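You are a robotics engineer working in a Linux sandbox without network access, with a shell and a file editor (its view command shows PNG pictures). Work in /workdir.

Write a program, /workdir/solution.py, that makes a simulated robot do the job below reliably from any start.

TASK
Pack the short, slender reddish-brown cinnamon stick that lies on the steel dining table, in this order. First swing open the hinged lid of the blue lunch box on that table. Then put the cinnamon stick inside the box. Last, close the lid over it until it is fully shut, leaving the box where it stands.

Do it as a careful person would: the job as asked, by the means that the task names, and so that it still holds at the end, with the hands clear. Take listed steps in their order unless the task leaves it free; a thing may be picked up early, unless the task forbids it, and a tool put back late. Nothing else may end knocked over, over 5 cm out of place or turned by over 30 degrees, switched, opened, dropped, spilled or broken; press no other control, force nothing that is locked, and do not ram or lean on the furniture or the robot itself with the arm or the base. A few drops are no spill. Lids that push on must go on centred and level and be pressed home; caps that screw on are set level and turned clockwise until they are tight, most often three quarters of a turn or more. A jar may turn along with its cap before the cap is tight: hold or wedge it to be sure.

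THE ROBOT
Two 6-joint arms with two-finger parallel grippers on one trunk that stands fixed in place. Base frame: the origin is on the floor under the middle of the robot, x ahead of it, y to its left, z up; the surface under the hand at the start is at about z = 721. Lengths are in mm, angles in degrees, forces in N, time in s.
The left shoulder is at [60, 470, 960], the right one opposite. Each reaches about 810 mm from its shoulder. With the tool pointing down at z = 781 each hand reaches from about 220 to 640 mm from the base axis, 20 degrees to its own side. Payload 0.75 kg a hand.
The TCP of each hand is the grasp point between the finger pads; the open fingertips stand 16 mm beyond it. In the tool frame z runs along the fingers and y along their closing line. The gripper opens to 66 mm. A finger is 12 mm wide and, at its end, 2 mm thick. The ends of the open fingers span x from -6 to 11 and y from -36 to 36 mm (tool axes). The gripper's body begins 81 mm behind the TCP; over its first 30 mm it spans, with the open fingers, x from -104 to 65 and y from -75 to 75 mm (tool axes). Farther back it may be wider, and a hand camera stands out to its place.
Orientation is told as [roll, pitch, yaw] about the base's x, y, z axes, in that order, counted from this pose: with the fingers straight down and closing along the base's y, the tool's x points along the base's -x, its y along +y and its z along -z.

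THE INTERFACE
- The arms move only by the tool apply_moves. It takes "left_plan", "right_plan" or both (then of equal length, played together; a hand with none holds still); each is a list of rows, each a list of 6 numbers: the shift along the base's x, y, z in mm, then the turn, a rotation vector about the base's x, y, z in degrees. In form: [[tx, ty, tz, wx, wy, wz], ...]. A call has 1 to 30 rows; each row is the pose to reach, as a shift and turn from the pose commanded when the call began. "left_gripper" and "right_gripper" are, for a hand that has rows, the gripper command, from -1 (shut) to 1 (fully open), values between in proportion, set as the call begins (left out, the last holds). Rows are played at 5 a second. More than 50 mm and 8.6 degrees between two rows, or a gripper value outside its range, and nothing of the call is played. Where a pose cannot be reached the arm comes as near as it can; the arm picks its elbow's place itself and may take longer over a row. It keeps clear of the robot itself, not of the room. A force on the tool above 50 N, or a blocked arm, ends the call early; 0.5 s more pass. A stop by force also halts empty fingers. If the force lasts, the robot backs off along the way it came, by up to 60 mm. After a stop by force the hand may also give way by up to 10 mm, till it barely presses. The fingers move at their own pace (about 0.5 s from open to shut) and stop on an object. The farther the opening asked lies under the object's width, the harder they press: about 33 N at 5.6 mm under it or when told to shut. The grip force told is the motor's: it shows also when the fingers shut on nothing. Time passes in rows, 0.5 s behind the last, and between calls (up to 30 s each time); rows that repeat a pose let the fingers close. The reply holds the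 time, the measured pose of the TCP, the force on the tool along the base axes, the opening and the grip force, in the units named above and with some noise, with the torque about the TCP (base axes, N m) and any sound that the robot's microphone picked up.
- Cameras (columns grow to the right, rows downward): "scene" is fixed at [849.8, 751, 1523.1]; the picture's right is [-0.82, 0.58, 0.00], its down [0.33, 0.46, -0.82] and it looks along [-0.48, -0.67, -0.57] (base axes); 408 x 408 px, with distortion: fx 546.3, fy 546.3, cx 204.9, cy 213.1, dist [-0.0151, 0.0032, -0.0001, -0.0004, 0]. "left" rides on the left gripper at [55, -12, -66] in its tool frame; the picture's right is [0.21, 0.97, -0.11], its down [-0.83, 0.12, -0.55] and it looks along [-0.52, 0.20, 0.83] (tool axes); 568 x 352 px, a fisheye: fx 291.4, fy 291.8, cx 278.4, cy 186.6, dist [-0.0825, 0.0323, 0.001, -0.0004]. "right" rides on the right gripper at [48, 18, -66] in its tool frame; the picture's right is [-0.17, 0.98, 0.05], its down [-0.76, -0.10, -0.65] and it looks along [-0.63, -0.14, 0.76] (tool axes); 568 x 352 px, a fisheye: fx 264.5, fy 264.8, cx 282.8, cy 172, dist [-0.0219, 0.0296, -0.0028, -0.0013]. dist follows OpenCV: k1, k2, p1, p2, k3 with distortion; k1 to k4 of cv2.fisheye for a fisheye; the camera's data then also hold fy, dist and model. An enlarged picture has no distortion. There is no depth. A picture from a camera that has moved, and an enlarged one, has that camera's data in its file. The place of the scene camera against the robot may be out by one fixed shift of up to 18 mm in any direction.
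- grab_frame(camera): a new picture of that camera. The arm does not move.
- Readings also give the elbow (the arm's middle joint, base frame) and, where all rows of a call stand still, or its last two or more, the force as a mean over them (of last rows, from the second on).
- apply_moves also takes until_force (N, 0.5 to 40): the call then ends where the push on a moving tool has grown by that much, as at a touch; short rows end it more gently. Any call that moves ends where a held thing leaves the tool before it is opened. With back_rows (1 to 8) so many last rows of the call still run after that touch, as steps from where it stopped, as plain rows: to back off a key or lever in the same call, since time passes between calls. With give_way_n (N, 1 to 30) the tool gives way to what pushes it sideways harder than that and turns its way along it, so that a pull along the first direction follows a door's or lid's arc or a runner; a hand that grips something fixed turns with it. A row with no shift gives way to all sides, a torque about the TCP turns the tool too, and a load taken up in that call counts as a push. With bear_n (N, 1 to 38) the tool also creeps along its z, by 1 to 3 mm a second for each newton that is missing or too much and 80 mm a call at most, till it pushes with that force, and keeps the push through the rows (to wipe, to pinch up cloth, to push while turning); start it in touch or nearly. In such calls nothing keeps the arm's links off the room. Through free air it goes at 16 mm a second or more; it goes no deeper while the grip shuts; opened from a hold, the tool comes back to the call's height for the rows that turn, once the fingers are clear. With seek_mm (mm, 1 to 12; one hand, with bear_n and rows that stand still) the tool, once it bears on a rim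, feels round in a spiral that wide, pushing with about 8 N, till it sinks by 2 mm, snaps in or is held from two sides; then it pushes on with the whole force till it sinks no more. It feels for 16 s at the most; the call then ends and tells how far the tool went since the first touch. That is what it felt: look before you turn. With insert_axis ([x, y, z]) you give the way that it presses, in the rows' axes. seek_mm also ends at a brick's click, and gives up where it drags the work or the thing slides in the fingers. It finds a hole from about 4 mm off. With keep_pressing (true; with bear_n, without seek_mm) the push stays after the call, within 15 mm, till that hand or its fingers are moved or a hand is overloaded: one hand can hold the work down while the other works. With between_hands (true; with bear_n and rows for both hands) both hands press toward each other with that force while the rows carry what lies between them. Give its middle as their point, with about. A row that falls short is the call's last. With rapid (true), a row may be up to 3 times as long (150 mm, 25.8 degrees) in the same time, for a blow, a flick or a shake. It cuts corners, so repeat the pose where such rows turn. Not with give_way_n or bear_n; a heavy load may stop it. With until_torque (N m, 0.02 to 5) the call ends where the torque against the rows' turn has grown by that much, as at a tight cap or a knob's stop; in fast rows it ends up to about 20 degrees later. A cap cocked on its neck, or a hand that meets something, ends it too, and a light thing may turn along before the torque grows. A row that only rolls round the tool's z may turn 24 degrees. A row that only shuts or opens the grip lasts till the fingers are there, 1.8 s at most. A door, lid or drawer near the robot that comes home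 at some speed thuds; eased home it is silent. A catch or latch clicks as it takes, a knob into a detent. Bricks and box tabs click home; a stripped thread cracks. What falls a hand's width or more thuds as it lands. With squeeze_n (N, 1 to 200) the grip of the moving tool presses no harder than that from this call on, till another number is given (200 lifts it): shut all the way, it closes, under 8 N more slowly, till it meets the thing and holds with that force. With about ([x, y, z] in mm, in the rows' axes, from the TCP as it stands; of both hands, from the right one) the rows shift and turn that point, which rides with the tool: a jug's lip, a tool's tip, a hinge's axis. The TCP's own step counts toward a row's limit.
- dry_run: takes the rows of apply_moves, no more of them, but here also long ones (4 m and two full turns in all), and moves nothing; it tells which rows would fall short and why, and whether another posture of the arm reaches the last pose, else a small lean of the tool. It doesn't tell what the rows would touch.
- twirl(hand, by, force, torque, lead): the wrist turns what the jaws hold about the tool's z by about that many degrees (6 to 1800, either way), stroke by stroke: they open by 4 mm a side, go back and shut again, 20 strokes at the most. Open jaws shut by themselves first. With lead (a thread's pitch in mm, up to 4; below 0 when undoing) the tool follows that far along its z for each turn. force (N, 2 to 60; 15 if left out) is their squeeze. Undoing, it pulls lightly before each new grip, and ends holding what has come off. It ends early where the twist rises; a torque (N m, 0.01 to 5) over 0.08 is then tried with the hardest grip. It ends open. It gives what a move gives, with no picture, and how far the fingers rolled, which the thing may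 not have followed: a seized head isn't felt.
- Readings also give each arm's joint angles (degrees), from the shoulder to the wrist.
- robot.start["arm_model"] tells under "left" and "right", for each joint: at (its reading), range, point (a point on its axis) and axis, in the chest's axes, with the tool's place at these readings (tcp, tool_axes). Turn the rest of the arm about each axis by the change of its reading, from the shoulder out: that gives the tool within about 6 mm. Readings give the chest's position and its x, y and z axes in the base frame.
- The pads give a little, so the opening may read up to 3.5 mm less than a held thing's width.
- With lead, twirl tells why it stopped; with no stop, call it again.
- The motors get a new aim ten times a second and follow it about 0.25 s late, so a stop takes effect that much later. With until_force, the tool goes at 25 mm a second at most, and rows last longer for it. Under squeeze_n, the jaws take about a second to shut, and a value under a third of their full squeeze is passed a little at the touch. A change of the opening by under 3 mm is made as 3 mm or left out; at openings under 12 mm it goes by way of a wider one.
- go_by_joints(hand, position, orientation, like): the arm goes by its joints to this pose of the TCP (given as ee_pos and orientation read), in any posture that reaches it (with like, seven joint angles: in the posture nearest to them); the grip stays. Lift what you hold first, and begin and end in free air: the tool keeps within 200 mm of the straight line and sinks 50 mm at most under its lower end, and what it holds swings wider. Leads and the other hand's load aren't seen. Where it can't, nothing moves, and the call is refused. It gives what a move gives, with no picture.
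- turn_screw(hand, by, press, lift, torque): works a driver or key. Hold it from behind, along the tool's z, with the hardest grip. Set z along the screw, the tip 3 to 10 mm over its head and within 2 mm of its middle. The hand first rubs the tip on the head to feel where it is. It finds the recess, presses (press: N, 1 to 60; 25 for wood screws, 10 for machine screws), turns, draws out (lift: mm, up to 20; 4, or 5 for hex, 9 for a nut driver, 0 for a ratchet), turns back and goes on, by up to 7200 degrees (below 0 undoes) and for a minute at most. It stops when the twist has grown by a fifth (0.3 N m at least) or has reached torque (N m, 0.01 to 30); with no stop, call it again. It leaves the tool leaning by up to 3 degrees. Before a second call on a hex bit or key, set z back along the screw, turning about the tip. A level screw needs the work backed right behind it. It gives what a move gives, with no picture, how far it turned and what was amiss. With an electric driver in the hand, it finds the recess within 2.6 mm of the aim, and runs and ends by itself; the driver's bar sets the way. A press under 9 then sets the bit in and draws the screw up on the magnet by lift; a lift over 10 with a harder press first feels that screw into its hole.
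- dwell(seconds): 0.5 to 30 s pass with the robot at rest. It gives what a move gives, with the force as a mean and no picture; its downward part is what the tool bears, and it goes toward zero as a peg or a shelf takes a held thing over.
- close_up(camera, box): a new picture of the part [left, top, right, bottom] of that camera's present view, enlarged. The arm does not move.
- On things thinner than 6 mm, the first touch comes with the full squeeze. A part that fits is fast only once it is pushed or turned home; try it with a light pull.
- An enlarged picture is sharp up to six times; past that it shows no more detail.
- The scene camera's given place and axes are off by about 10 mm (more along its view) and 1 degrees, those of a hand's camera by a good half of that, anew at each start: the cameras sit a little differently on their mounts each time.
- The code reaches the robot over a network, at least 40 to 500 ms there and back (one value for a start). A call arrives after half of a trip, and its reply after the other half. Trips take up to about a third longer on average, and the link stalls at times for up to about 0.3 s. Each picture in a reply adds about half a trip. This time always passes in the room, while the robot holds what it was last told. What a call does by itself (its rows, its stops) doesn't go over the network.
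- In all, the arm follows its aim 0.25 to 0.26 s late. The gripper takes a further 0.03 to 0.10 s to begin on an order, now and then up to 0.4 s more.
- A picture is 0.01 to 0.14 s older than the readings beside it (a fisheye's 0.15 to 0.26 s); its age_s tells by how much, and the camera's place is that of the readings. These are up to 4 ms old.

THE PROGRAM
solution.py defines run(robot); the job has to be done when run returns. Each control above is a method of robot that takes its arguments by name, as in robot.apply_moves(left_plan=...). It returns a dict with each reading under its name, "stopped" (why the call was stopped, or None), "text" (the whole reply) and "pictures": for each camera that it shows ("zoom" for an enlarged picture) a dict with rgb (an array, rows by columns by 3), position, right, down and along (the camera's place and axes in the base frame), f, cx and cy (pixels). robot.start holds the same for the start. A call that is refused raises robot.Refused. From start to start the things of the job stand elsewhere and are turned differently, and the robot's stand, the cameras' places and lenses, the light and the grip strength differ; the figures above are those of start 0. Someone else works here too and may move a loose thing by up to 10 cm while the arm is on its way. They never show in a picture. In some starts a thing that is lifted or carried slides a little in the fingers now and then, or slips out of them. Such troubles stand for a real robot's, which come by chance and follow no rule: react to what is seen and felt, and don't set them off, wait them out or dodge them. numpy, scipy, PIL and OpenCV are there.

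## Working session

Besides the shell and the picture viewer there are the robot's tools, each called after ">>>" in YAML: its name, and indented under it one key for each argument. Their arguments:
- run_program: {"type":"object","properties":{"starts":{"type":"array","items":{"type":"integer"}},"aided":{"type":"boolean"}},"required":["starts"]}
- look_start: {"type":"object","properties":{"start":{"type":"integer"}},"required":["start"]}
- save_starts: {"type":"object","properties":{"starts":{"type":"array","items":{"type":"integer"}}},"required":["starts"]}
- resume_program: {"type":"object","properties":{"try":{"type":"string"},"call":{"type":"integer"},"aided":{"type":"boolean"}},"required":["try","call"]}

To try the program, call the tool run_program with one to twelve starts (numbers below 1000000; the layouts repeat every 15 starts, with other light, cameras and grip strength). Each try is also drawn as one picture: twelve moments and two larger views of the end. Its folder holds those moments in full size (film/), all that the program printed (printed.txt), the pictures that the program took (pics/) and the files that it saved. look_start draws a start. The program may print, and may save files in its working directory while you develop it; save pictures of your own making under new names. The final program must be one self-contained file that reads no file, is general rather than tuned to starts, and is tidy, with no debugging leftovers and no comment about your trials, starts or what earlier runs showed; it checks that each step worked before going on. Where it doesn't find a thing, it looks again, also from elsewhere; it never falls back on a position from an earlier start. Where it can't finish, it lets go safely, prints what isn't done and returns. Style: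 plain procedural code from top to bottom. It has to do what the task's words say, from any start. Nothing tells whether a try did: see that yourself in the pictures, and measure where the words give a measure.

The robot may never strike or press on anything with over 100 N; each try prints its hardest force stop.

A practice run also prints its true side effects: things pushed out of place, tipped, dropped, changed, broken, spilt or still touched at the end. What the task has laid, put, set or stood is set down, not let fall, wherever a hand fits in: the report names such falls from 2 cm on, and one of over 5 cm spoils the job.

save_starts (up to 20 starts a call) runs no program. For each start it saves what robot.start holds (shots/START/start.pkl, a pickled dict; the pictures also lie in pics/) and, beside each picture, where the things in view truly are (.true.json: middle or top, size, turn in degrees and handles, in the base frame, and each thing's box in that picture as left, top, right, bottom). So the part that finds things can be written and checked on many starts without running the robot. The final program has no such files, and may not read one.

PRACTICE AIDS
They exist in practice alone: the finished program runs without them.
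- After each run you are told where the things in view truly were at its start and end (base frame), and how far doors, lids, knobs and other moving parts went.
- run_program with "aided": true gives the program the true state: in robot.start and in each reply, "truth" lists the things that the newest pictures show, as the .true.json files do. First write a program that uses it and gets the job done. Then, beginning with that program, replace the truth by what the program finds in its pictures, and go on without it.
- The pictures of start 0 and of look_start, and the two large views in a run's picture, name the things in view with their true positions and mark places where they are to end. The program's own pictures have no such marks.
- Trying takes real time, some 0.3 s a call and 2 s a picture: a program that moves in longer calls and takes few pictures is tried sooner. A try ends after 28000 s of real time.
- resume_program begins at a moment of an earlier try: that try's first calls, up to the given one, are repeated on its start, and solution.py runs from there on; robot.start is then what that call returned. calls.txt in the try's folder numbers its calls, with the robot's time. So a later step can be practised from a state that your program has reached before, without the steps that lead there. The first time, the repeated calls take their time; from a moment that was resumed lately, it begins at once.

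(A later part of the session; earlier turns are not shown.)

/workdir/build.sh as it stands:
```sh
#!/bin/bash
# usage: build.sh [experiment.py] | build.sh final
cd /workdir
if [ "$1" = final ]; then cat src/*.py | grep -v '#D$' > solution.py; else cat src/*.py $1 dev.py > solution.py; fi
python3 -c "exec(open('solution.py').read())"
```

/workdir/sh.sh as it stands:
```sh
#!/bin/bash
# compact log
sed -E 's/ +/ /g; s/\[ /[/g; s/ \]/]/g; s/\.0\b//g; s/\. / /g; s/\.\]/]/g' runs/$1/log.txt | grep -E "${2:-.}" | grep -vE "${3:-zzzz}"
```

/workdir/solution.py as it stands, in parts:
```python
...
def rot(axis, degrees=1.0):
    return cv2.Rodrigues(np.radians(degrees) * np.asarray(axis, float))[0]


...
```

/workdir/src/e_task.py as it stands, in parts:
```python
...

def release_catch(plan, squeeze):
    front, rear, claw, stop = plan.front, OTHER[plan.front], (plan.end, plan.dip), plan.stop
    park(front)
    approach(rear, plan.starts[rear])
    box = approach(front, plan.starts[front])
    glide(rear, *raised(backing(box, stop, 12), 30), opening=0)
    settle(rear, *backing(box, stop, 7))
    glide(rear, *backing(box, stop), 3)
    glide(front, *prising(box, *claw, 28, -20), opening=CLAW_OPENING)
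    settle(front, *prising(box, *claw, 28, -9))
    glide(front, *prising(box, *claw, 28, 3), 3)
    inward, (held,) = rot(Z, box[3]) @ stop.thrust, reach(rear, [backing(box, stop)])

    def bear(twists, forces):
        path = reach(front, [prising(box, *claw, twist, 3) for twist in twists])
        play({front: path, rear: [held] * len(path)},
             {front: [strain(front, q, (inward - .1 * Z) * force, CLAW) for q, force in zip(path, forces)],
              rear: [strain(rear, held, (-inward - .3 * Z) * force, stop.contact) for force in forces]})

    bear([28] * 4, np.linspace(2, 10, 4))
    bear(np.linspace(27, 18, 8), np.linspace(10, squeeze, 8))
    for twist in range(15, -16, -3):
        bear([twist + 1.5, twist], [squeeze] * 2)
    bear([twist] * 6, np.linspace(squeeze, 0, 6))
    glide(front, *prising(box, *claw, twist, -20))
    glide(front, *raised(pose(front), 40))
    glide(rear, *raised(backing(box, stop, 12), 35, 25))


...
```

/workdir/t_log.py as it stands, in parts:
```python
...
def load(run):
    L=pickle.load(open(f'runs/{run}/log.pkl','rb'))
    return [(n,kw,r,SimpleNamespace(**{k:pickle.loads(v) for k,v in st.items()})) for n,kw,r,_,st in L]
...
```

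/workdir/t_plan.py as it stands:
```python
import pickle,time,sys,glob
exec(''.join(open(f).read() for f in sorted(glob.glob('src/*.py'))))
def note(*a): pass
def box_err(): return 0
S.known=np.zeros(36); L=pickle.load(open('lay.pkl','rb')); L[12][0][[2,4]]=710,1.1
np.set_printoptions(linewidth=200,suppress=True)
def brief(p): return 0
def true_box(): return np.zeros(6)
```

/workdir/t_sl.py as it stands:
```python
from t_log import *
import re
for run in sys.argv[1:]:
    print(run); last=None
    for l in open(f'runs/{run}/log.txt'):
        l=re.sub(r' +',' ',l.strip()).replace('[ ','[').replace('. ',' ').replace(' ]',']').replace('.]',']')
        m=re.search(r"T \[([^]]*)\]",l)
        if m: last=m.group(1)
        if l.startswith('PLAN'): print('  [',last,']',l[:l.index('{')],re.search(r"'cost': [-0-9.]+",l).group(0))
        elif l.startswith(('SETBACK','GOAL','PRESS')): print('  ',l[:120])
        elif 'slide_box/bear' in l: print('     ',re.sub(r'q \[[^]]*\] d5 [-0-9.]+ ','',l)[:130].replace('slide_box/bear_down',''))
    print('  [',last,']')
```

>>> run_program:
  starts: [151,154,156,157,159,160,162,163,164,153,158,161]
  aided: true

```text
start 151: the program ran to its end; ended at 357 s after 159 calls; force stops 0; side effects: none; picture: runs/048_start151/film.png
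truly, at the start (base frame, mm): lunch box lid middle [508.0, -62.0, 786.0], turned to -0.0 degrees (shut 0.0, open 105.0); cinnamon quill middle [262.0, 42.0, 729.0], turned -127.0 degrees; lunch box middle [508.0, -65.0, 743.0], turned -178.0 degrees; chopstick middle [411.0, 176.0, 726.0], turned 10.0 degrees; used rice bowl middle [417.0, 266.0, 749.0], turned -94.0 degrees; chopstick middle [429.0, 109.0, 726.0], turned -4.0 degrees; table drawer middle [351.0, 112.0, 626.0], slid to 0.0 (shut 0.0, open 255.0)
truly, at the end (base frame, mm): lunch box lid middle [501.0, -143.0, 827.0], turned to 105.0 degrees (shut 0.0, open 105.0); cinnamon quill middle [462.0, -16.0, 733.0], turned -88.0 degrees; lunch box top [497.0, -37.0, 727.0], turned -178.0 degrees; lunch box middle [497.0, -37.0, 743.0], turned -178.0 degrees; chopstick middle [429.0, 109.0, 726.0], turned -4.0 degrees; chopstick middle [411.0, 176.0, 726.0], turned 10.0 degrees; used rice bowl middle [417.0, 266.0, 749.0], turned -94.0 degrees
truly, parts that move: lunch box lid turns from 0 (shut) to 105 (open) degrees: -0 at the start, -0 to 105 on the way, 105 at the end; table drawer slides from 0 (shut) to 255 (open) mm: 0 at the start, 0 to 0 on the way, 0 at the end
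Done: find the box and the stick
Done: open the lid
File "solution.py", line 1420, in run
    while steps and carry_out(*steps[0][1:]):
                    ~~~~~~~~~^^^^^^^^^^^^^^^
  File "solution.py", line 1398, in carry_out
    if step(attempt):
       ~~~~^^^^^^^^^
  File "solution.py", line 1365, in pack_stick
    view = gaze(nearer_hand(middle), middle, S.known[3] + 90, 75)
TypeError: gaze() missing 1 required positional argument: 'distance'

start 154: the program ran to its end; ended at 373 s after 145 calls; force stops 0; side effects: lunch box was pushed out of place; picture: runs/048_start154/film.png
truly, at the start (base frame, mm): lunch box lid middle [552.0, -23.0, 784.0], turned to -0.0 degrees (shut 0.0, open 105.0); cinnamon quill middle [343.0, 143.0, 723.0], turned 128.0 degrees; lunch box middle [555.0, -23.0, 739.0], turned -93.0 degrees; chopstick middle [400.0, 277.0, 720.0], turned -4.0 degrees; chopstick middle [401.0, 291.0, 720.0], turned -4.0 degrees; table drawer middle [368.0, 102.0, 620.0], slid to 0.0 (shut 0.0, open 255.0)
truly, at the end (base frame, mm): lunch box lid middle [603.0, -17.0, 827.0], turned to 105.0 degrees (shut 0.0, open 105.0); cinnamon quill middle [496.0, -2.0, 727.0], turned 173.0 degrees; lunch box top [492.0, -3.0, 721.0], turned -97.0 degrees; lunch box middle [492.0, -3.0, 739.0], turned -97.0 degrees; chopstick middle [400.0, 277.0, 720.0], turned -4.0 degrees; chopstick middle [401.0, 291.0, 720.0], turned -4.0 degrees; used rice bowl middle [408.0, 376.0, 744.0], turned -94.0 degrees; used rice bowl middle [870.0, -180.0, 744.0], turned -105.0 degrees
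truly, parts that move: lunch box lid turns from 0 (shut) to 105 (open) degrees: -0 at the start, -0 to 105 on the way, 105 at the end; table drawer slides from 0 (shut) to 255 (open) mm: 0 at the start, 0 to 0 on the way, 0 at the end
Done: find the box and the stick
Done: open the lid
File "solution.py", line 1420, in run
    while steps and carry_out(*steps[0][1:]):
                    ~~~~~~~~~^^^^^^^^^^^^^^^
  File "solution.py", line 1398, in carry_out
    if step(attempt):
       ~~~~^^^^^^^^^
  File "solution.py", line 1365, in pack_stick
    view = gaze(nearer_hand(middle), middle, S.known[3] + 90, 75)
TypeError: gaze() missing 1 required positional argument: 'distance'

start 156: the program ran to its end; ended at 354 s after 150 calls; force stops 1, the hardest at 50 N; side effects: lunch box was pushed out of place; picture: runs/048_start156/film.png
truly, at the start (base frame, mm): lunch box lid middle [347.0, 107.0, 785.0], turned to -0.0 degrees (shut 0.0, open 105.0); cinnamon quill middle [247.0, -63.0, 728.0], turned -45.0 degrees; lunch box top [349.0, 107.0, 726.0], turned -87.0 degrees; used rice bowl middle [291.0, 376.0, 749.0], turned -93.0 degrees; chopstick middle [308.0, 265.0, 726.0], turned 3.0 degrees; chopstick middle [309.0, 251.0, 726.0], turned 3.0 degrees; lunch box middle [349.0, 107.0, 743.0], turned -87.0 degrees
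truly, at the end (base frame, mm): lunch box lid middle [523.0, 78.0, 825.0], turned to 105.0 degrees (shut 0.0, open 105.0); cinnamon quill middle [430.0, 82.0, 732.0], turned 23.0 degrees; lunch box top [419.0, 88.0, 726.0], turned -95.0 degrees; lunch box middle [419.0, 88.0, 743.0], turned -95.0 degrees; table drawer middle [360.0, 132.0, 626.0], slid to 0.0 (shut 0.0, open 255.0); chopstick middle [309.0, 251.0, 726.0], turned 3.0 degrees; chopstick middle [308.0, 265.0, 726.0], turned 3.0 degrees; used rice bowl middle [291.0, 376.0, 749.0], turned -93.0 degrees
truly, parts that move: lunch box lid turns from 0 (shut) to 105 (open) degrees: -0 at the start, -0 to 105 on the way, 105 at the end; table drawer slides from 0 (shut) to 255 (open) mm: 0 at the start, 0 to 0 on the way, 0 at the end
Done: find the box and the stick
Setback: stopped in row 2 (right hand): the force on the tool passed its limit at 50 N (the readings are from after the stop); the commanded pose is now the measured one
Done: open the lid
File "solution.py", line 1420, in run
    while steps and carry_out(*steps[0][1:]):
                    ~~~~~~~~~^^^^^^^^^^^^^^^
  File "solution.py", line 1398, in carry_out
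    if step(attempt):
       ~~~~^^^^^^^^^
  File "solution.py", line 1365, in pack_stick
    view = gaze(nearer_hand(middle), middle, S.known[3] + 90, 75)
TypeError: gaze() missing 1 required positional argument: 'distance'

start 157: the program ran to its end; ended at 344 s after 151 calls; force stops 0; side effects: lunch box was pushed out of place; picture: runs/048_start157/film.png
truly, at the start (base frame, mm): lunch box lid middle [511.0, 223.0, 790.0], turned to -0.0 degrees (shut 0.0, open 105.0); cinnamon quill middle [310.0, 202.0, 727.0], turned 111.0 degrees; used rice bowl middle [357.0, 471.0, 748.0], turned -104.0 degrees; chopstick middle [420.0, 371.0, 724.0], turned 4.0 degrees; chopstick middle [419.0, 385.0, 724.0], turned 4.0 degrees; lunch box middle [513.0, 224.0, 743.0], turned -66.0 degrees; table drawer middle [416.0, 173.0, 624.0], slid to 0.0 (shut 0.0, open 255.0)
truly, at the end (base frame, mm): lunch box lid middle [565.0, 168.0, 833.0], turned to 105.0 degrees (shut 0.0, open 105.0); cinnamon quill middle [457.0, 113.0, 731.0], turned 172.0 degrees; lunch box top [458.0, 127.0, 725.0], turned -69.0 degrees; lunch box middle [458.0, 127.0, 743.0], turned -69.0 degrees; table drawer middle [416.0, 173.0, 624.0], slid to 0.0 (shut 0.0, open 255.0); chopstick middle [420.0, 371.0, 724.0], turned 4.0 degrees; chopstick middle [419.0, 385.0, 724.0], turned 4.0 degrees; used rice bowl middle [357.0, 471.0, 748.0], turned -104.0 degrees
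truly, parts that move: lunch box lid turns from 0 (shut) to 105 (open) degrees: -0 at the start, -0 to 105 on the way, 105 at the end; table drawer slides from 0 (shut) to 255 (open) mm: 0 at the start, 0 to 0 on the way, 0 at the end
Done: find the box and the stick
Done: open the lid
File "solution.py", line 1420, in run
    while steps and carry_out(*steps[0][1:]):
                    ~~~~~~~~~^^^^^^^^^^^^^^^
  File "solution.py", line 1398, in carry_out
    if step(attempt):
       ~~~~^^^^^^^^^
  File "solution.py", line 1365, in pack_stick
    view = gaze(nearer_hand(middle), middle, S.known[3] + 90, 75)
TypeError: gaze() missing 1 required positional argument: 'distance'

start 159: the program ran to its end; ended at 760 s after 288 calls; force stops 0; side effects: lunch box was pushed out of place; picture: runs/048_start159/film.png
truly, at the start (base frame, mm): lunch box lid middle [484.0, -107.0, 781.0], turned to -0.0 degrees (shut 0.0, open 105.0); cinnamon quill middle [312.0, 36.0, 723.0], turned -109.0 degrees; lunch box middle [484.0, -109.0, 738.0], turned 167.0 degrees; chopstick middle [494.0, 153.0, 720.0], turned 22.0 degrees; chopstick middle [520.0, 218.0, 720.0], turned 3.0 degrees; table drawer middle [393.0, 78.0, 620.0], slid to 0.0 (shut 0.0, open 255.0); used rice bowl middle [529.0, 317.0, 744.0], turned -55.0 degrees
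truly, at the end (base frame, mm): lunch box lid middle [424.0, -166.0, 822.0], turned to 105.0 degrees (shut 0.0, open 105.0); cinnamon quill middle [427.0, -44.0, 727.0], turned -102.0 degrees; lunch box top [447.0, -62.0, 721.0], turned 168.0 degrees; lunch box middle [447.0, -62.0, 738.0], turned 168.0 degrees; chopstick middle [494.0, 153.0, 720.0], turned 22.0 degrees; chopstick middle [520.0, 218.0, 720.0], turned 3.0 degrees; used rice bowl middle [529.0, 317.0, 744.0], turned -55.0 degrees
truly, parts that move: lunch box lid turns from 0 (shut) to 105 (open) degrees: -0 at the start, -0 to 105 on the way, 105 at the end; table drawer slides from 0 (shut) to 255 (open) mm: 0 at the start, 0 to 0 on the way, 0 at the end
Done: find the box and the stick
Done: open the lid
File "solution.py", line 1420, in run
    while steps and carry_out(*steps[0][1:]):
                    ~~~~~~~~~^^^^^^^^^^^^^^^
  File "solution.py", line 1398, in carry_out
    if step(attempt):
       ~~~~^^^^^^^^^
  File "solution.py", line 1365, in pack_stick
    view = gaze(nearer_hand(middle), middle, S.known[3] + 90, 75)
TypeError: gaze() missing 1 required positional argument: 'distance'

start 160: the program ran to its end; ended at 328 s after 155 calls; force stops 0; side effects: none; picture: runs/048_start160/film.png
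truly, at the start (base frame, mm): lunch box lid middle [543.0, -141.0, 797.0], turned to -0.0 degrees (shut 0.0, open 105.0); cinnamon quill middle [419.0, 64.0, 732.0], turned 134.0 degrees; lunch box middle [546.0, -139.0, 749.0], turned -48.0 degrees; chopstick middle [556.0, 163.0, 729.0], turned 6.0 degrees; chopstick middle [517.0, 262.0, 729.0], turned 1.0 degrees; table drawer middle [419.0, 87.0, 629.0], slid to 0.0 (shut 0.0, open 255.0)
truly, at the end (base frame, mm): lunch box lid middle [631.0, -50.0, 843.0], turned to 105.0 degrees (shut 0.0, open 105.0); cinnamon quill middle [552.0, -120.0, 736.0], turned 46.0 degrees; lunch box top [549.0, -137.0, 730.0], turned -43.0 degrees; lunch box middle [549.0, -137.0, 749.0], turned -43.0 degrees; chopstick middle [556.0, 163.0, 729.0], turned 6.0 degrees; chopstick middle [517.0, 262.0, 729.0], turned 1.0 degrees; used rice bowl middle [989.0, -219.0, 752.0], turned -109.0 degrees
truly, parts that move: lunch box lid turns from 0 (shut) to 105 (open) degrees: -0 at the start, -0 to 105 on the way, 105 at the end; table drawer slides from 0 (shut) to 255 (open) mm: 0 at the start, 0 to 0 on the way, 0 at the end
Done: find the box and the stick
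Done: open the lid
File "solution.py", line 1420, in run
    while steps and carry_out(*steps[0][1:]):
                    ~~~~~~~~~^^^^^^^^^^^^^^^
  File "solution.py", line 1398, in carry_out
    if step(attempt):
       ~~~~^^^^^^^^^
  File "solution.py", line 1365, in pack_stick
    view = gaze(nearer_hand(middle), middle, S.known[3] + 90, 75)
TypeError: gaze() missing 1 required positional argument: 'distance'

start 162: the program ran to its end; ended at 332 s after 145 calls; force stops 0; side effects: none; picture: runs/048_start162/film.png
truly, at the start (base frame, mm): lunch box lid middle [536.0, -102.0, 780.0], turned to -0.0 degrees (shut 0.0, open 105.0); cinnamon quill middle [321.0, -83.0, 717.0], turned -171.0 degrees; chopstick middle [459.0, 164.0, 713.0], turned -16.0 degrees; chopstick middle [458.0, 217.0, 713.0], turned -13.0 degrees; lunch box middle [538.0, -100.0, 733.0], turned -53.0 degrees; table drawer middle [382.0, 85.0, 613.0], slid to 0.0 (shut 0.0, open 255.0); used rice bowl middle [552.0, 331.0, 737.0], turned -73.0 degrees
truly, at the end (base frame, mm): lunch box lid middle [633.0, -16.0, 824.0], turned to 105.0 degrees (shut 0.0, open 105.0); cinnamon quill middle [545.0, -100.0, 721.0], turned 163.0 degrees; lunch box top [547.0, -93.0, 715.0], turned -48.0 degrees; lunch box middle [547.0, -93.0, 733.0], turned -48.0 degrees; chopstick middle [459.0, 164.0, 713.0], turned -16.0 degrees; chopstick middle [458.0, 217.0, 713.0], turned -13.0 degrees; chopstick middle [907.0, -75.0, 713.0], turned 2.0 degrees; used rice bowl middle [552.0, 331.0, 737.0], turned -73.0 degrees; chopstick middle [963.0, -107.0, 713.0], turned -2.0 degrees; used rice bowl middle [960.0, -178.0, 737.0], turned -92.0 degrees
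truly, parts that move: lunch box lid turns from 0 (shut) to 105 (open) degrees: -0 at the start, -0 to 105 on the way, 105 at the end; table drawer slides from 0 (shut) to 255 (open) mm: 0 at the start, 0 to 0 on the way, 0 at the end
Done: find the box and the stick
Done: open the lid
File "solution.py", line 1420, in run
    while steps and carry_out(*steps[0][1:]):
                    ~~~~~~~~~^^^^^^^^^^^^^^^
  File "solution.py", line 1398, in carry_out
    if step(attempt):
       ~~~~^^^^^^^^^
  File "solution.py", line 1365, in pack_stick
    view = gaze(nearer_hand(middle), middle, S.known[3] + 90, 75)
TypeError: gaze() missing 1 required positional argument: 'distance'

start 163: the program ran to its end; ended at 361 s after 159 calls; force stops 0; side effects: none; picture: runs/048_start163/film.png
truly, at the start (base frame, mm): lunch box lid middle [490.0, -139.0, 782.0], turned to -0.0 degrees (shut 0.0, open 105.0); cinnamon quill middle [294.0, -134.0, 726.0], turned -149.0 degrees; chopstick middle [432.0, 9.0, 723.0], turned -5.0 degrees; chopstick middle [433.0, 23.0, 723.0], turned -5.0 degrees; used rice bowl middle [489.0, 130.0, 747.0], turned -87.0 degrees; lunch box middle [493.0, -138.0, 740.0], turned -69.0 degrees
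truly, at the end (base frame, mm): lunch box lid middle [586.0, -44.0, 822.0], turned to 105.0 degrees (shut 0.0, open 105.0); cinnamon quill middle [508.0, -88.0, 730.0], turned -151.0 degrees; lunch box top [495.0, -93.0, 724.0], turned -62.0 degrees; lunch box middle [495.0, -93.0, 740.0], turned -62.0 degrees; chopstick middle [432.0, 12.0, 723.0], turned -4.0 degrees; chopstick middle [433.0, 23.0, 723.0], turned -5.0 degrees; used rice bowl middle [487.0, 134.0, 747.0], turned -88.0 degrees
truly, parts that move: lunch box lid turns from 0 (shut) to 105 (open) degrees: -0 at the start, -0 to 105 on the way, 105 at the end; table drawer slides from 0 (shut) to 255 (open) mm: 0 at the start, 0 to 0 on the way, 0 at the end
Done: find the box and the stick
Done: open the lid
File "solution.py", line 1420, in run
    while steps and carry_out(*steps[0][1:]):
                    ~~~~~~~~~^^^^^^^^^^^^^^^
  File "solution.py", line 1398, in carry_out
    if step(attempt):
       ~~~~^^^^^^^^^
  File "solution.py", line 1365, in pack_stick
    view = gaze(nearer_hand(middle), middle, S.known[3] + 90, 75)
TypeError: gaze() missing 1 required positional argument: 'distance'

start 164: the program ran to its end; ended at 351 s after 156 calls; force stops 0; side effects: none; picture: runs/048_start164/film.png
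truly, at the start (base frame, mm): lunch box lid middle [348.0, -170.0, 790.0], turned to -0.0 degrees (shut 0.0, open 105.0); cinnamon quill middle [294.0, -12.0, 730.0], turned -126.0 degrees; lunch box middle [347.0, -172.0, 745.0], turned 157.0 degrees; chopstick middle [371.0, 154.0, 727.0], turned -4.0 degrees; chopstick middle [372.0, 168.0, 727.0], turned -4.0 degrees; used rice bowl middle [379.0, 253.0, 751.0], turned -94.0 degrees; table drawer middle [396.0, 31.0, 627.0], slid to 0.0 (shut 0.0, open 255.0)
truly, at the end (base frame, mm): lunch box lid middle [276.0, -236.0, 832.0], turned to 105.0 degrees (shut 0.0, open 105.0); cinnamon quill middle [329.0, -117.0, 734.0], turned -115.0 degrees; lunch box top [316.0, -135.0, 728.0], turned 158.0 degrees; lunch box middle [316.0, -135.0, 745.0], turned 158.0 degrees; chopstick middle [371.0, 154.0, 727.0], turned -4.0 degrees; chopstick middle [372.0, 168.0, 727.0], turned -4.0 degrees; used rice bowl middle [379.0, 253.0, 751.0], turned -94.0 degrees
truly, parts that move: lunch box lid turns from 0 (shut) to 105 (open) degrees: -0 at the start, -0 to 105 on the way, 105 at the end; table drawer slides from 0 (shut) to 255 (open) mm: 0 at the start, 0 to 0 on the way, 0 at the end
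Done: find the box and the stick
Done: open the lid
File "solution.py", line 1420, in run
    while steps and carry_out(*steps[0][1:]):
                    ~~~~~~~~~^^^^^^^^^^^^^^^
  File "solution.py", line 1398, in carry_out
    if step(attempt):
       ~~~~^^^^^^^^^
  File "solution.py", line 1365, in pack_stick
    view = gaze(nearer_hand(middle), middle, S.known[3] + 90, 75)
TypeError: gaze() missing 1 required positional argument: 'distance'

start 153: the program ran to its end; ended at 335 s after 154 calls; force stops 0; side effects: none; picture: runs/048_start153/film.png
truly, at the start (base frame, mm): lunch box lid middle [576.0, -82.0, 789.0], turned to -0.0 degrees (shut 0.0, open 105.0); cinnamon quill middle [361.0, -259.0, 732.0], turned -6.0 degrees; chopstick middle [416.0, 84.0, 729.0], turned -22.0 degrees; chopstick middle [458.0, 101.0, 729.0], turned -16.0 degrees; used rice bowl middle [453.0, 210.0, 753.0], turned -39.0 degrees; table drawer middle [415.0, 40.0, 629.0], slid to 0.0 (shut 0.0, open 255.0); lunch box middle [577.0, -80.0, 746.0], turned -27.0 degrees
truly, at the end (base frame, mm): lunch box lid middle [627.0, 21.0, 828.0], turned to 105.0 degrees (shut 0.0, open 105.0); cinnamon quill middle [537.0, -55.0, 736.0], turned -56.0 degrees; lunch box top [583.0, -74.0, 730.0], turned -25.0 degrees; lunch box middle [583.0, -74.0, 746.0], turned -25.0 degrees; chopstick middle [458.0, 101.0, 729.0], turned -16.0 degrees; chopstick middle [416.0, 84.0, 729.0], turned -22.0 degrees; used rice bowl middle [453.0, 210.0, 753.0], turned -39.0 degrees
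truly, parts that move: lunch box lid turns from 0 (shut) to 105 (open) degrees: -0 at the start, -0 to 105 on the way, 105 at the end; table drawer slides from 0 (shut) to 255 (open) mm: 0 at the start, 0 to 0 on the way, 0 at the end
Done: find the box and the stick
Done: open the lid
File "solution.py", line 1420, in run
    while steps and carry_out(*steps[0][1:]):
                    ~~~~~~~~~^^^^^^^^^^^^^^^
  File "solution.py", line 1398, in carry_out
    if step(attempt):
       ~~~~^^^^^^^^^
  File "solution.py", line 1365, in pack_stick
    view = gaze(nearer_hand(middle), middle, S.known[3] + 90, 75)
TypeError: gaze() missing 1 required positional argument: 'distance'

start 158: the program ran to its end; ended at 462 s after 194 calls; force stops 0; side effects: none; picture: runs/048_start158/film.png
truly, at the start (base frame, mm): lunch box lid middle [457.0, -77.0, 793.0], turned to -0.0 degrees (shut 0.0, open 105.0); cinnamon quill middle [268.0, -7.0, 730.0], turned 45.0 degrees; chopstick middle [421.0, 252.0, 726.0], turned -6.0 degrees; chopstick middle [410.0, 285.0, 726.0], turned 4.0 degrees; lunch box middle [459.0, -79.0, 746.0], turned -126.0 degrees; used rice bowl middle [378.0, 367.0, 750.0], turned -113.0 degrees; table drawer middle [404.0, 78.0, 626.0], slid to 0.0 (shut 0.0, open 255.0)
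truly, at the end (base frame, mm): lunch box lid middle [600.0, -128.0, 838.0], turned to 105.0 degrees (shut 0.0, open 105.0); cinnamon quill middle [467.0, -104.0, 734.0], turned -2.0 degrees; lunch box top [501.0, -68.0, 728.0], turned -122.0 degrees; lunch box middle [501.0, -68.0, 746.0], turned -122.0 degrees; used rice bowl middle [378.0, 367.0, 750.0], turned -113.0 degrees; chopstick middle [410.0, 285.0, 726.0], turned 4.0 degrees; chopstick middle [421.0, 252.0, 726.0], turned -6.0 degrees
truly, parts that move: lunch box lid turns from 0 (shut) to 105 (open) degrees: -0 at the start, -0 to 105 on the way, 105 at the end; table drawer slides from 0 (shut) to 255 (open) mm: 0 at the start, 0 to 0 on the way, 0 at the end
Done: find the box and the stick
Done: open the lid
File "solution.py", line 1420, in run
    while steps and carry_out(*steps[0][1:]):
                    ~~~~~~~~~^^^^^^^^^^^^^^^
  File "solution.py", line 1398, in carry_out
    if step(attempt):
       ~~~~^^^^^^^^^
  File "solution.py", line 1365, in pack_stick
    view = gaze(nearer_hand(middle), middle, S.known[3] + 90, 75)
TypeError: gaze() missing 1 required positional argument: 'distance'

start 161: the program ran to its end; ended at 475 s after 187 calls; force stops 0; side effects: none; picture: runs/048_start161/film.png
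truly, at the start (base frame, mm): lunch box lid middle [499.0, -25.0, 785.0], turned to -0.0 degrees (shut 0.0, open 105.0); cinnamon quill middle [331.0, 141.0, 725.0], turned 64.0 degrees; chopstick middle [478.0, 206.0, 722.0], turned -5.0 degrees; chopstick middle [474.0, 241.0, 722.0], turned 3.0 degrees; lunch box middle [499.0, -23.0, 740.0], turned 0.0 degrees; used rice bowl middle [433.0, 348.0, 746.0], turned -72.0 degrees; table drawer middle [408.0, 102.0, 622.0], slid to 0.0 (shut 0.0, open 255.0)
truly, at the end (base frame, mm): lunch box lid middle [473.0, 82.0, 826.0], turned to 105.0 degrees (shut 0.0, open 105.0); cinnamon quill middle [273.0, -10.0, 725.0], turned 99.0 degrees; lunch box top [492.0, -26.0, 723.0], turned 10.0 degrees; lunch box middle [492.0, -26.0, 740.0], turned 10.0 degrees; table drawer middle [408.0, 102.0, 622.0], slid to 0.0 (shut 0.0, open 255.0); chopstick middle [478.0, 206.0, 722.0], turned -5.0 degrees; chopstick middle [474.0, 241.0, 722.0], turned 3.0 degrees; used rice bowl middle [433.0, 348.0, 746.0], turned -72.0 degrees
truly, parts that move: lunch box lid turns from 0 (shut) to 105 (open) degrees: -0 at the start, -0 to 105 on the way, 105 at the end; table drawer slides from 0 (shut) to 255 (open) mm: 0 at the start, 0 to 0 on the way, 0 at the end
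Done: find the box and the stick
Setback: the box has been moved
Setback: the box has been moved
Setback: the box has been moved
Done: open the lid
File "solution.py", line 1420, in run
    while steps and carry_out(*steps[0][1:]):
                    ~~~~~~~~~^^^^^^^^^^^^^^^
  File "solution.py", line 1398, in carry_out
    if step(attempt):
       ~~~~^^^^^^^^^
  File "solution.py", line 1365, in pack_stick
    view = gaze(nearer_hand(middle), middle, S.known[3] + 90, 75)
TypeError: gaze() missing 1 required positional argument: 'distance'
```

```bash
cd /workdir && sed -i 's/S.known\[3\] + 90, 75)/S.known[3] + 90, 75, 240)/' src/e_task.py && cat > lint.py <<'E'
import ast,inspect,builtins,symtable
src=open('solution.py').read(); g={}; exec(src,g); tree=ast.parse(src)
def walk(t):
    for s in t.get_symbols():
        if s.is_global() and s.is_referenced() and s.get_name() not in g and not hasattr(builtins,s.get_name()): print('UNDEFINED',s.get_name(),t.get_name())
    for c in t.get_children(): walk(c)
walk(symtable.symtable(src,'s','exec'))
names=[n.id for n in ast.walk(tree) if isinstance(n,ast.Name) and isinstance(n.ctx,ast.Load)]
for k in g:
    if k not in names and k not in ('run','__builtins__','__doc__','sys'): print('UNUSED',k)
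for n in ast.walk(tree):
    if isinstance(n,ast.Call) and isinstance(n.func,ast.Name) and inspect.isfunction(g.get(n.func.id)) and not any(isinstance(a,ast.Starred) for a in n.args) and all(k.arg for k in n.keywords):
        try: inspect.signature(g[n.func.id]).bind(*n.args,**{k.arg:0 for k in n.keywords})
        except TypeError as e: print('BAD CALL',n.lineno,n.func.id,e)
E
sed -i 's/^python3 -c.*/python3 lint.py/' build.sh; ./build.sh
cat > t_pop.py <<'E'
from t_plan import *
import re
for run in sorted(sum((glob.glob(f'runs/{a}_*') for a in sys.argv[1:]),[])):
    cur=None
    for l in open(run+'/log.txt'):
        if l.startswith('PLAN the catch'): cur=eval(l[l.index('{'):]); tr=[]
        m=re.search(r"T \[([^]]*)\]",l)
        if cur and m and 'release_catch' in l: tr.append(np.array(m.group(1).split(),float))
        if cur and l.startswith(('LID','SETBACK')):
            if tr:
                tr=np.array(tr); d=tr[-1]-tr[0]; loc=np.r_[d[:2],0]@rot(Z,tr[0,2])
                print(run[5:],'cost',cur['cost'],cur['front'][0],cur['end'],cur['dip'],cur['stop']['how'],'moved',loc[:2].round(),(d[2]+180)%360-180,'OK' if tr[-1,3]>1 else 'FAIL',l.strip()[:60] if 'SET' in l else '')
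            cur=None
E
python3 t_pop.py 048; python3 t_sl.py 048_start156 048_start159 048_start158 048_start161 | cut -c1-130
```

```text
048_start151 cost 14.0 l 1 45 (0, 42, 0, 0, 8) moved [-0. -5.] 0.0 OK 
048_start153 cost 23.0 r -1 45 (60, 42, 180, 0, 8) moved [2. 5.] 2.0 OK 
048_start154 cost 40.0 l 1 45 (-80, 42, 270, 0, 18) moved [-2.  4.] -7.0 OK 
048_start156 cost 38.0 l 1 50 (-80, 42, 270, 0, 18) moved [3. 9.] -6.0 OK SETBACK open_lid stopped in row 2 (right hand): the force on
048_start157 cost 23.0 r 1 45 (70, 42, 90, 0, 8) moved [-1. -2.] 0.0 OK 
048_start158 cost 30.0 l -1 55 (-60, 42, 270, 0, 8) moved [-15.   5.] 2.0 FAIL 
048_start158 cost 31.0 l -1 55 (-70, 42, 270, 0, 8) moved [-4. -1.] 1.0 OK 
048_start159 cost 16.0 l 1 45 (0, 42, 0, 0, 8) moved [-1. -5.] 1.0 OK 
048_start160 cost 34.0 r -1 40 (70, 42, 90, 12, 8) moved [-0.  3.] 5.0 OK 
048_start161 cost 12.0 r -1 45 (0, 42, 0, 0, 8) moved [-9. -2.] 9.0 OK 
048_start162 cost 34.0 r -1 40 (70, 42, 90, 12, 8) moved [0. 2.] 5.0 OK 
048_start163 cost 31.0 r -1 45 (70, 42, 90, 12, 8) moved [-2.  5.] 8.0 OK 
048_start164 cost 17.0 l 1 45 (25, 42, 0, 0, 8) moved [-3. -3.] 1.0 OK 
048_start156
  [ 349 107 -87 -0 ] PLAN the lid's top  'cost': -42.0
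      #32  l [388 92 805] e [-11.5 -2.5 2.6] F [-21 17 21] 0.0 16.0 T [386 91 -88 -0] 0
      #33  l [405 92 805] e [-5.6 -4.8 2.6] F [-16 14 5] 0.0 15.8 T [403 91 -88 -0] 0
  [ 403 91 -88 -0 ] PLAN the catch  'cost': 26.0
   SETBACK open_lid stopped in row 2 (right hand): the force on the tool passed its limit at 50 N (the readings are from af
  [ 412 88 -95 2.6 ] PLAN the lid's rim  'cost': 23.0
  [ 419 88 -95 105 ] PLAN the stick  'cost': 14.0
  [ 419 88 -95 105 ]
048_start159
  [ 484 -109 167 -0 ] PLAN the lid's top  'cost': -42.0
      #37  r [447 -76 804] e [10.2 -12.4 5.8] F [7 -2 13] 0.0 26.1 T [483 -109 167 -0] 0
      #38  r [427 -54 804] e [0.5 -3.7 6] F [-13 -14 1] 0.0 25.8 T [483 -108 167 -0] 0
  [ 483 -109 167 -0 ] PLAN the lid's top  'cost': -42.0
      #51  r [451 -76 804] e [15.6 -15.9 5.1] F [-4 -17 20] 0.0 25.5 T [482 -108 167 -0] 0
      #52  r [430 -51 804] e [9.9 -7.2 5.2] F [-4 -8 7] 0.0 25.3 T [481 -107 167 -0] 0
  [ 481 -107 167 -0 ] PLAN the lid's top  'cost': -42.0
      #66  r [446 -71 805] e [13.6 -14.3 5.3] F [1 -7 17] 0.0 25.7 T [480 -106 167 -0] 0
      #67  r [425 -44 805] e [5.8 -1.5 5.4] F [0 -1 2] 0.0 26.2 T [480 -106 167 -0] 0
  [ 480 -106 167 -0 ] PLAN the lid's top  'cost': -42.0
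      #81  r [452 -78 804] e [15.9 -17.9 4.9] F [-6 -22 25] 0.0 26.5 T [479 -105 167 -0] 0
      #82  r [426 -48 804] e [6 -5 5.1] F [-11 -18 7] 0.0 25.4 T [479 -105 167 -0] 0
  [ 479 -105 167 -0 ] PLAN the lid's top  'cost': -42.0
      #96  r [448 -75 805] e [17.9 -18.4 6.7] F [-4 -22 26] 0.0 26.2 T [478 -105 167 -0] 0
      #97  r [421 -43 806] e [8.9 -4.4 6.9] F [-10 -18 4] 0.0 25.5 T [470 -95 166 -0] 0
  [ 470 -95 166 -0 ] PLAN the lid's top  'cost': -41.0
      #112  r [460 -65 803] e [16.2 -20.3 4.4] F [-10 -25 28] 0.0 23.6 T [470 -95 166 -0] 0
      #113  r [433 -26 804] e [5.9 -1.6 5.2] F [-15 -20 2] 0.0 23.2 T [470 -94 167 -0] 0
  [ 470 -94 167 -0 ] PLAN the lid's top  'cost': -42.0
      #125  r [453 -78 804] e [17.1 -17.2 5.1] F [-7 -22 26] 0.0 23.7 T [469 -94 167 -0] 0
      #126  r [428 -51 804] e [9.9 -7.3 5.1] F [-2 -10 11] 0.0 23.8 T [468 -92 167 -0] 0
  [ 468 -92 167 -0 ] PLAN the lid's top  'cost': -42.0
      #139  r [459 -78 804] e [21.9 -21.7 4.4] F [1 -14 26] 0.0 25.8 T [468 -91 167 -0] 0
      #140  r [424 -39 804] e [8.4 -4.1 4.7] F [1 -1 5] 0.0 26.0 T [451 -74 167 -0] 0
  [ 451 -74 167 -0 ] PLAN the lid's top  'cost': -42.0
      #154  r [443 -71 804] e [10.6 -13.7 4.8] F [-3 -14 20] 0.0 26.0 T [451 -74 167 -0] 0
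      #155  r [424 -48 804] e [2.8 -4.2 4.9] F [-6 -11 5] 0.0 25.4 T [449 -72 167 -0] 0
  [ 449 -72 167 -0 ] PLAN the lid's top  'cost': -42.0
      #170  r [443 -67 804] e [11.6 -10.8 4.8] F [3 -7 24] 0.0 25.8 T [449 -72 167 -0] 0
      #171  r [424 -49 804] e [4.7 -3.1 5.4] F [-12 -17 5] 0.0 25.4 T [444 -67 167 -0] 0
  [ 444 -67 167 -0 ] PLAN the catch  'cost': 8.0
  [ 446 -62 168 2.6 ] PLAN the lid's rim  'cost': 32.0
  [ 446 -62 168 105 ] PLAN the stick  'cost': 17.0
  [ 447 -62 168 105 ]
048_start158
  [ 459 -79 -126 -0 ] PLAN the lid's top  'cost': -42.0
      #32  r [472 -82 815] e [-5.4 2.6 2.5] F [-21 -13 18] 0.0 26.3 T [474 -77 -125 -0] 0
      #33  r [482 -84 815] e [-1.1 3.1 2.7] F [-2 0 6] 0.0 25.7 T [482 -78 -125 -0] 0
  [ 482 -78 -125 -0 ] PLAN the catch  'cost': 14.0
  [ 495 -69 -123 -0 ] PLAN the catch  'cost': 15.0
  [ 497 -65 -122 2.6 ] PLAN the lid's rim  'cost': 14.0
  [ 501 -68 -122 105 ] PLAN the stick  'cost': 8.0
  [ 501 -68 -122 105 ]
048_start161
  [ 499 -23 0 -0 ] PLAN the catch  'cost': 8.0
   SETBACK open_lid the box has been moved
  [ 499 -23 0 -0 ] PLAN the catch  'cost': 8.0
   SETBACK open_lid the box has been moved
  [ 499 -23 0 -0 ] PLAN the catch  'cost': 8.0
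   SETBACK open_lid the box has been moved
  [ 499 -23 0 -0 ] PLAN the catch  'cost': 8.0
  [ 490 -25 9 2.4 ] PLAN the lid's rim  'cost': 31.0
  [ 492 -26 10 105 ] PLAN the stick  'cost': 32.0
  [ 492 -26 10 105 ]
```

```bash
cd /workdir && cat > t_ob.py <<'E'
from t_log import *
import re
for run in sorted(sum((glob.glob(f'runs/{a}*') for a in sys.argv[1:]),[])):
    Lg=pickle.load(open(run+'/log.pkl','rb')); seen={}; names={int(m[1]):m[2] for m in re.finditer(r'^#(\d+) (\S+ \S)',open(run+'/log.txt').read(),re.M)}
    for k,(n,kw,r,_,_) in enumerate(Lg):
        for t in r.get('truth',[]):
            if 'centre' not in t or 'lunch' in t['name'] or 'cinn' in t['name']: continue
            c=np.array(t['centre']); old=seen.setdefault(t['name'],[])
            d=[np.linalg.norm(c-o) for o in old]
            if d and 1.5<min(d)<12: print(run[5:],k,names.get(k),t['name'],old[np.argmin(d)],c)
            if not d or min(d)>1.5: old.append(c)
E
python3 t_ob.py 048 046 045; ./sh.sh 048_start163 | sed -n '45,75p' | cut -c1-170;  ./sh.sh 048_start156 | grep -B8 -A6 SETBACK | cut -c1-190
```

```text
048_start163 50 release_catch/glide l used rice bowl [489. 130. 747.] [487. 134. 747.]
048_start163 103 raise_lid/swing_lid l chopstick [432.   9. 723.] [432.  11. 723.]
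#47 release_catch/glide l [532 -20 810] e [0.8 -0.7 0.8] q [36 63 45 -127 -50 10] d5 0.58 F [-21 15 5] 0 25.9 T [476 -106 -69 -0] 0 
#48 settle/glide l [526 -20 778] e [-0.7 1.1 -1.6] q [36 66 47 -123 -48 5] d5 -0.96 F [1 0 5] 0 26 T [476 -106 -69 -0] 0 
#49 settle/glide l [528 -22 780] e [0.6 -0.4 0.5] q [36 66 46 -124 -48 7] d5 0.46 F [-22 16 7] 0 25.5 T [476 -106 -69 -0] 0 
#50 release_catch/glide l [520 -22 772] e [-0.5 1.5 -7.7] q [36 66 48 -123 -47 6] d5 0.17 F [24 -16 -9] 0 26.1 T [473 -107 -68 -0] 0 
#51 release_catch/glide r [377 -112 768] e [-1.4 -1.5 -0.7] q [49 34 125 4 -29 36] d5 -0.3 F [-5 -8 9] 32 T [473 -107 -68 -0] 0 
#52 settle/glide r [389 -107 768] e [0.4 -0.8 -0.5] q [48 35 123 2 -27 38] d5 0.73 F [-9 -7 6] 32 T [473 -107 -68 -0] 0 
#53 release_catch/glide r [398 -102 766] e [-2.7 -0.3 -2.3] q [47 36 121 2 -26 37] d5 -0.55 F [-12 -10 7] 32 T [477 -105 -68 -0] 0 
#54 release_catch/bear l [524 -19 784] e [2.8 4.8 4.5] q [36 64 50 -123 -47 4] d5 -1.05 F [34 -8 -4] 0 26 r [401 -101 768] e [0.4 1.2 -0.4] q [47 36 120 1 -26 38] d5 0.4 
#55 release_catch/bear l [524 -17 784] e [3.1 6.3 4.3] q [36 64 50 -123 -47 5] d5 -0.5 F [32 -1 -2] 0 25.4 r [399 -96 766] e [-0.7 4.5 -3.8] q [51 36 118 23 -21 13] d5 1.
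#56 release_catch/bear l [524 -17 784] e [3.4 6.6 4.3] q [36 64 50 -123 -47 5] d5 -0.5 F [32 -1 -3] 0 25.7 r [400 -98 765] e [0.2 2.4 -4.6] q [52 36 117 31 -20 4] d5 1.84
#57 release_catch/bear l [524 -17 784] e [3.1 6.5 4.2] q [36 64 50 -123 -47 5] d5 -0.44 F [31 -1 -2] 0 25.4 r [399 -97 765] e [-0.1 2.5 -4.4] q [53 36 116 41 -20 -7] d5 1
#58 release_catch/bear l [525 -16 783] e [4.3 7.5 4.1] q [36 64 50 -123 -47 5] d5 -0.4 F [32 0 -3] 0 25.6 r [400 -95 767] e [0.7 4.5 -2.5] q [54 36 115 49 -20 -16] d5 2.3
#59 release_catch/bear l [526 -16 783] e [5 7.9 4] q [36 64 50 -123 -47 5] d5 -0.35 F [32 0 -3] 0 25.9 r [400 -93 769] e [0.6 5.9 -0.5] q [55 36 114 57 -21 -25] d5 3.03 F
#60 release_catch/bear l [526 -15 784] e [5.6 8.8 4.3] q [36 64 50 -123 -47 5] d5 -0.4 F [32 0 -2] 0 25.7 r [399 -91 772] e [0.7 6.5 2] q [56 36 113 65 -22 -33] d5 2.88 F
#61 release_catch/bear l [527 -13 783] e [6.2 10.3 3.8] q [36 64 50 -124 -47 5] d5 -0.2 F [13 13 0] 0 26.2 r [400 -91 774] e [1.4 6.9 4.3] q [57 36 112 71 -23 -41] d5 2.8
#62 release_catch/bear l [528 -12 784] e [7.4 11.3 4.4] q [35 64 50 -124 -47 5] d5 -0.11 F [11 15 1] 0 25.8 r [400 -89 776] e [2.2 8 6.3] q [58 36 111 76 -25 -47] d5 3.35
#63 release_catch/bear l [529 -12 784] e [7.7 11.7 4.4] q [35 64 50 -124 -47 5] d5 -0.14 F [13 13 -1] 0 25.9 r [401 -88 779] e [2.4 8.5 8.7] q [59 36 110 82 -27 -54] d5 2
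#64 release_catch/bear l [529 -12 784] e [8.2 12.1 4.6] q [35 64 50 -124 -47 5] d5 -0.1 F [13 14 1] 0 25.8 r [400 -86 781] e [1.8 10.2 10.7] q [60 37 109 85 -29 -58] d5 2
#65 release_catch/bear l [530 -11 784] e [9 12.8 4.5] q [35 64 50 -124 -47 5] d5 -0.22 F [15 13 0] 0 25.6 r [401 -84 782] e [2.8 11.2 12.4] q [60 37 107 89 -31 -64] d5 2.
#66 release_catch/bear l [527 -12 783] e [5.8 11.3 3.9] q [36 64 50 -124 -47 5] d5 -0.13 F [15 13 0] 0 25.9 r [403 -91 777] e [5.9 4.5 6.9] q [61 39 106 92 -34 -68] d5 1.
#67 release_catch/bear l [530 -19 791] e [9.3 4.9 11.9] q [36 64 48 -124 -47 6] d5 0.19 F [5 0 -1] 0 25.9 r [403 -91 774] e [5.9 3.7 4.7] q [61 39 106 92 -35 -68] d5 1.4 
#68 release_catch/glide r [380 -105 770] e [3.8 -1.1 0.1] q [63 37 111 89 -35 -64] d5 1.44 F [7 12 -11] 32 T [480 -101 -62 2.6] 0 
#69 release_catch/glide r [379 -103 810] e [-0.8 1.5 0.6] q [63 31 112 98 -36 -74] d5 -0.88 F [7 11 -12] 32 T [480 -101 -62 2.6] 0 
#70 release_catch/glide l [530 -2 828] e [-0.5 -1.1 -2.9] q [34 58 52 -126 -51 8] d5 0.55 F [16 -12 -8] 0 25.4 T [480 -102 -61 2.6] 0 
#71 park/travel l [651 51 1028] e [8.7 -4.8 0.7] q [32 41 62 -106 -10 28] d5 15.53 F [16 -8 -9] 0 26.2 T [480 -102 -61 2.6] 0 
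#72 park/travel l [663 151 1051] e [11.6 100.3 23.7] q [30 30 74 -71 10 17] d5 -10.88 F [14 -10 -7] 0 25.4 T [480 -102 -61 2.6] 0 
#73 park/travel l [328 341 1080] e [-1.6 1.2 20.5] q [26 -12 99 1 92 26] d5 1.76 F [12 -6 4] 0 26.2 T [480 -102 -61 2.6] 0 
#74 gaze/travel r [350 -26 864] e [2.8 1.2 -2.6] q [59 23 114 50 -9 -24] d5 -1.21 F [5 11 -11] 66 T [480 -102 -61 2.6] 0 
#75 gaze/travel r [311 -56 851] e [-38.9 -29.7 -12.7] q [58 19 117 12 9 15] d5 38.83 F [7 14 -9] 66 T [480 -102 -61 2.6] 0 
#76 gaze/travel r [346 -153 889] e [1.3 -0.6 3.7] q [55 9 119 -32 33 60] d5 -0.19 F [9 12 -5] 66 T [480 -102 -61 2.6] 0 
check right True 0.98 [3 4.4 -0.1 -0.5 -0.9 -0.3] [0.5 0.2 -0.2 -0.1 -1.6 -1.1]
#56 release_catch/bear l [329 57 769] e [-1.3 1.4 -1] q [71 37 106 106 -37 -41] d5 -0.24 F [-25 16 7] 31.7 r [476 48 776] e [4.1 -7 -2] q [40 67 44 -127 -56 0] d5 -1.14 F [28 7 -5] 0 16.6 T 
#57 release_catch/bear l [329 57 768] e [-1.4 1.8 -1.4] q [71 38 104 110 -38 -47] d5 0.52 F [-25 17 7] 31.5 r [476 48 776] e [4.1 -7 -2] q [40 67 44 -127 -56 0] d5 -1.14 F [28 6 -5] 0 16.6 T
#58 release_catch/bear l [329 57 768] e [-1.7 2.3 -1.6] q [71 39 102 114 -41 -52] d5 0.89 F [-25 18 8] 31.7 r [476 48 776] e [4.1 -7 -2] q [40 67 44 -127 -56 0] d5 -1.14 F [26 5 -5] 0 16.1 T
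#59 release_catch/bear l [329 56 768] e [-1.6 1.9 -1.5] q [71 40 99 118 -44 -57] d5 1.06 F [-24 19 6] 32 r [476 48 776] e [3.9 -7.2 -2] q [40 67 44 -127 -56 0] d5 -1.23 F [33 11 -6] 0 16.3 T
#60 release_catch/bear l [329 55 769] e [-1.5 1.8 -0.9] q [72 41 97 121 -47 -60] d5 2.12 F [-24 18 5] 32.2 r [476 48 776] e [4.1 -7.6 -2.2] q [40 67 43 -127 -56 0] d5 -1.04 F [24 1 -4] 0 16.
#61 release_catch/bear l [329 54 770] e [-1.6 1.3 0.6] q [72 41 95 123 -49 -64] d5 2.57 F [-25 20 6] 32.2 r [477 47 776] e [4.5 -8.1 -2.1] q [40 67 43 -127 -56 0] d5 -0.81 F [33 8 -6] 0 16.8
#62 release_catch/bear l [329 52 772] e [-1.3 0.2 2.4] q [72 42 92 125 -52 -67] d5 3.3 F [-26 20 8] 32.2 r [477 46 776] e [5.2 -9.1 -2] q [40 67 43 -127 -56 1] d5 -0.78 F [38 12 -5] 0 16.5 T
#63 release_catch/bear l [330 53 772] e [-0.5 1.3 1.8] q [73 44 90 127 -55 -71] d5 2.18 F [2 -6 0] 32 r [479 45 778] e [6.6 -9.9 -0.6] q [40 67 44 -127 -56 1] d5 -0.2 F [1 0 0] 0 stopped in 
SETBACK open_lid stopped in row 2 (right hand): the force on the tool passed its limit at 50 N (the readings are from after the stop); the commanded pose is now the measured one
#64 let_go/glide l [300 48 801] e [-1.3 1.3 -4.4] q [76 40 91 130 -60 -72] d5 0.31 F [5 -17 -9] 32 T [412 88 -94 2.6] 0 
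#65 let_go/grip l [300 48 801] e [0 0 0] q [76 40 91 130 -60 -72] d5 0 F [6 -18 -8] 32 T [412 88 -94 2.6] 0 
#66 let_go/glide r [484 13 800] e [-1.3 0.1 -7.9] q [37 60 53 -126 -58 -3] d5 0.26 F [24 18 -11] 0 T [412 88 -95 2.6] 0 
#67 let_go/grip r [484 13 800] e [0 0 0] q [37 60 53 -126 -58 -3] d5 0 F [23 19 -10] 0 T [412 88 -95 2.6] 0 
#68 park/travel r [644 -55 1028] e [7 5.8 -2.2] q [34 38 66 -110 -7 32] d5 25.54 F [16 7 -12] 0 T [412 88 -95 2.6] 0 
#69 park/travel r [654 -145 1039] e [9.3 -90 11.4] q [32 29 76 -68 10 11] d5 -20.73 F [16 12 -8] 0 T [412 88 -95 2.6] 0 
```

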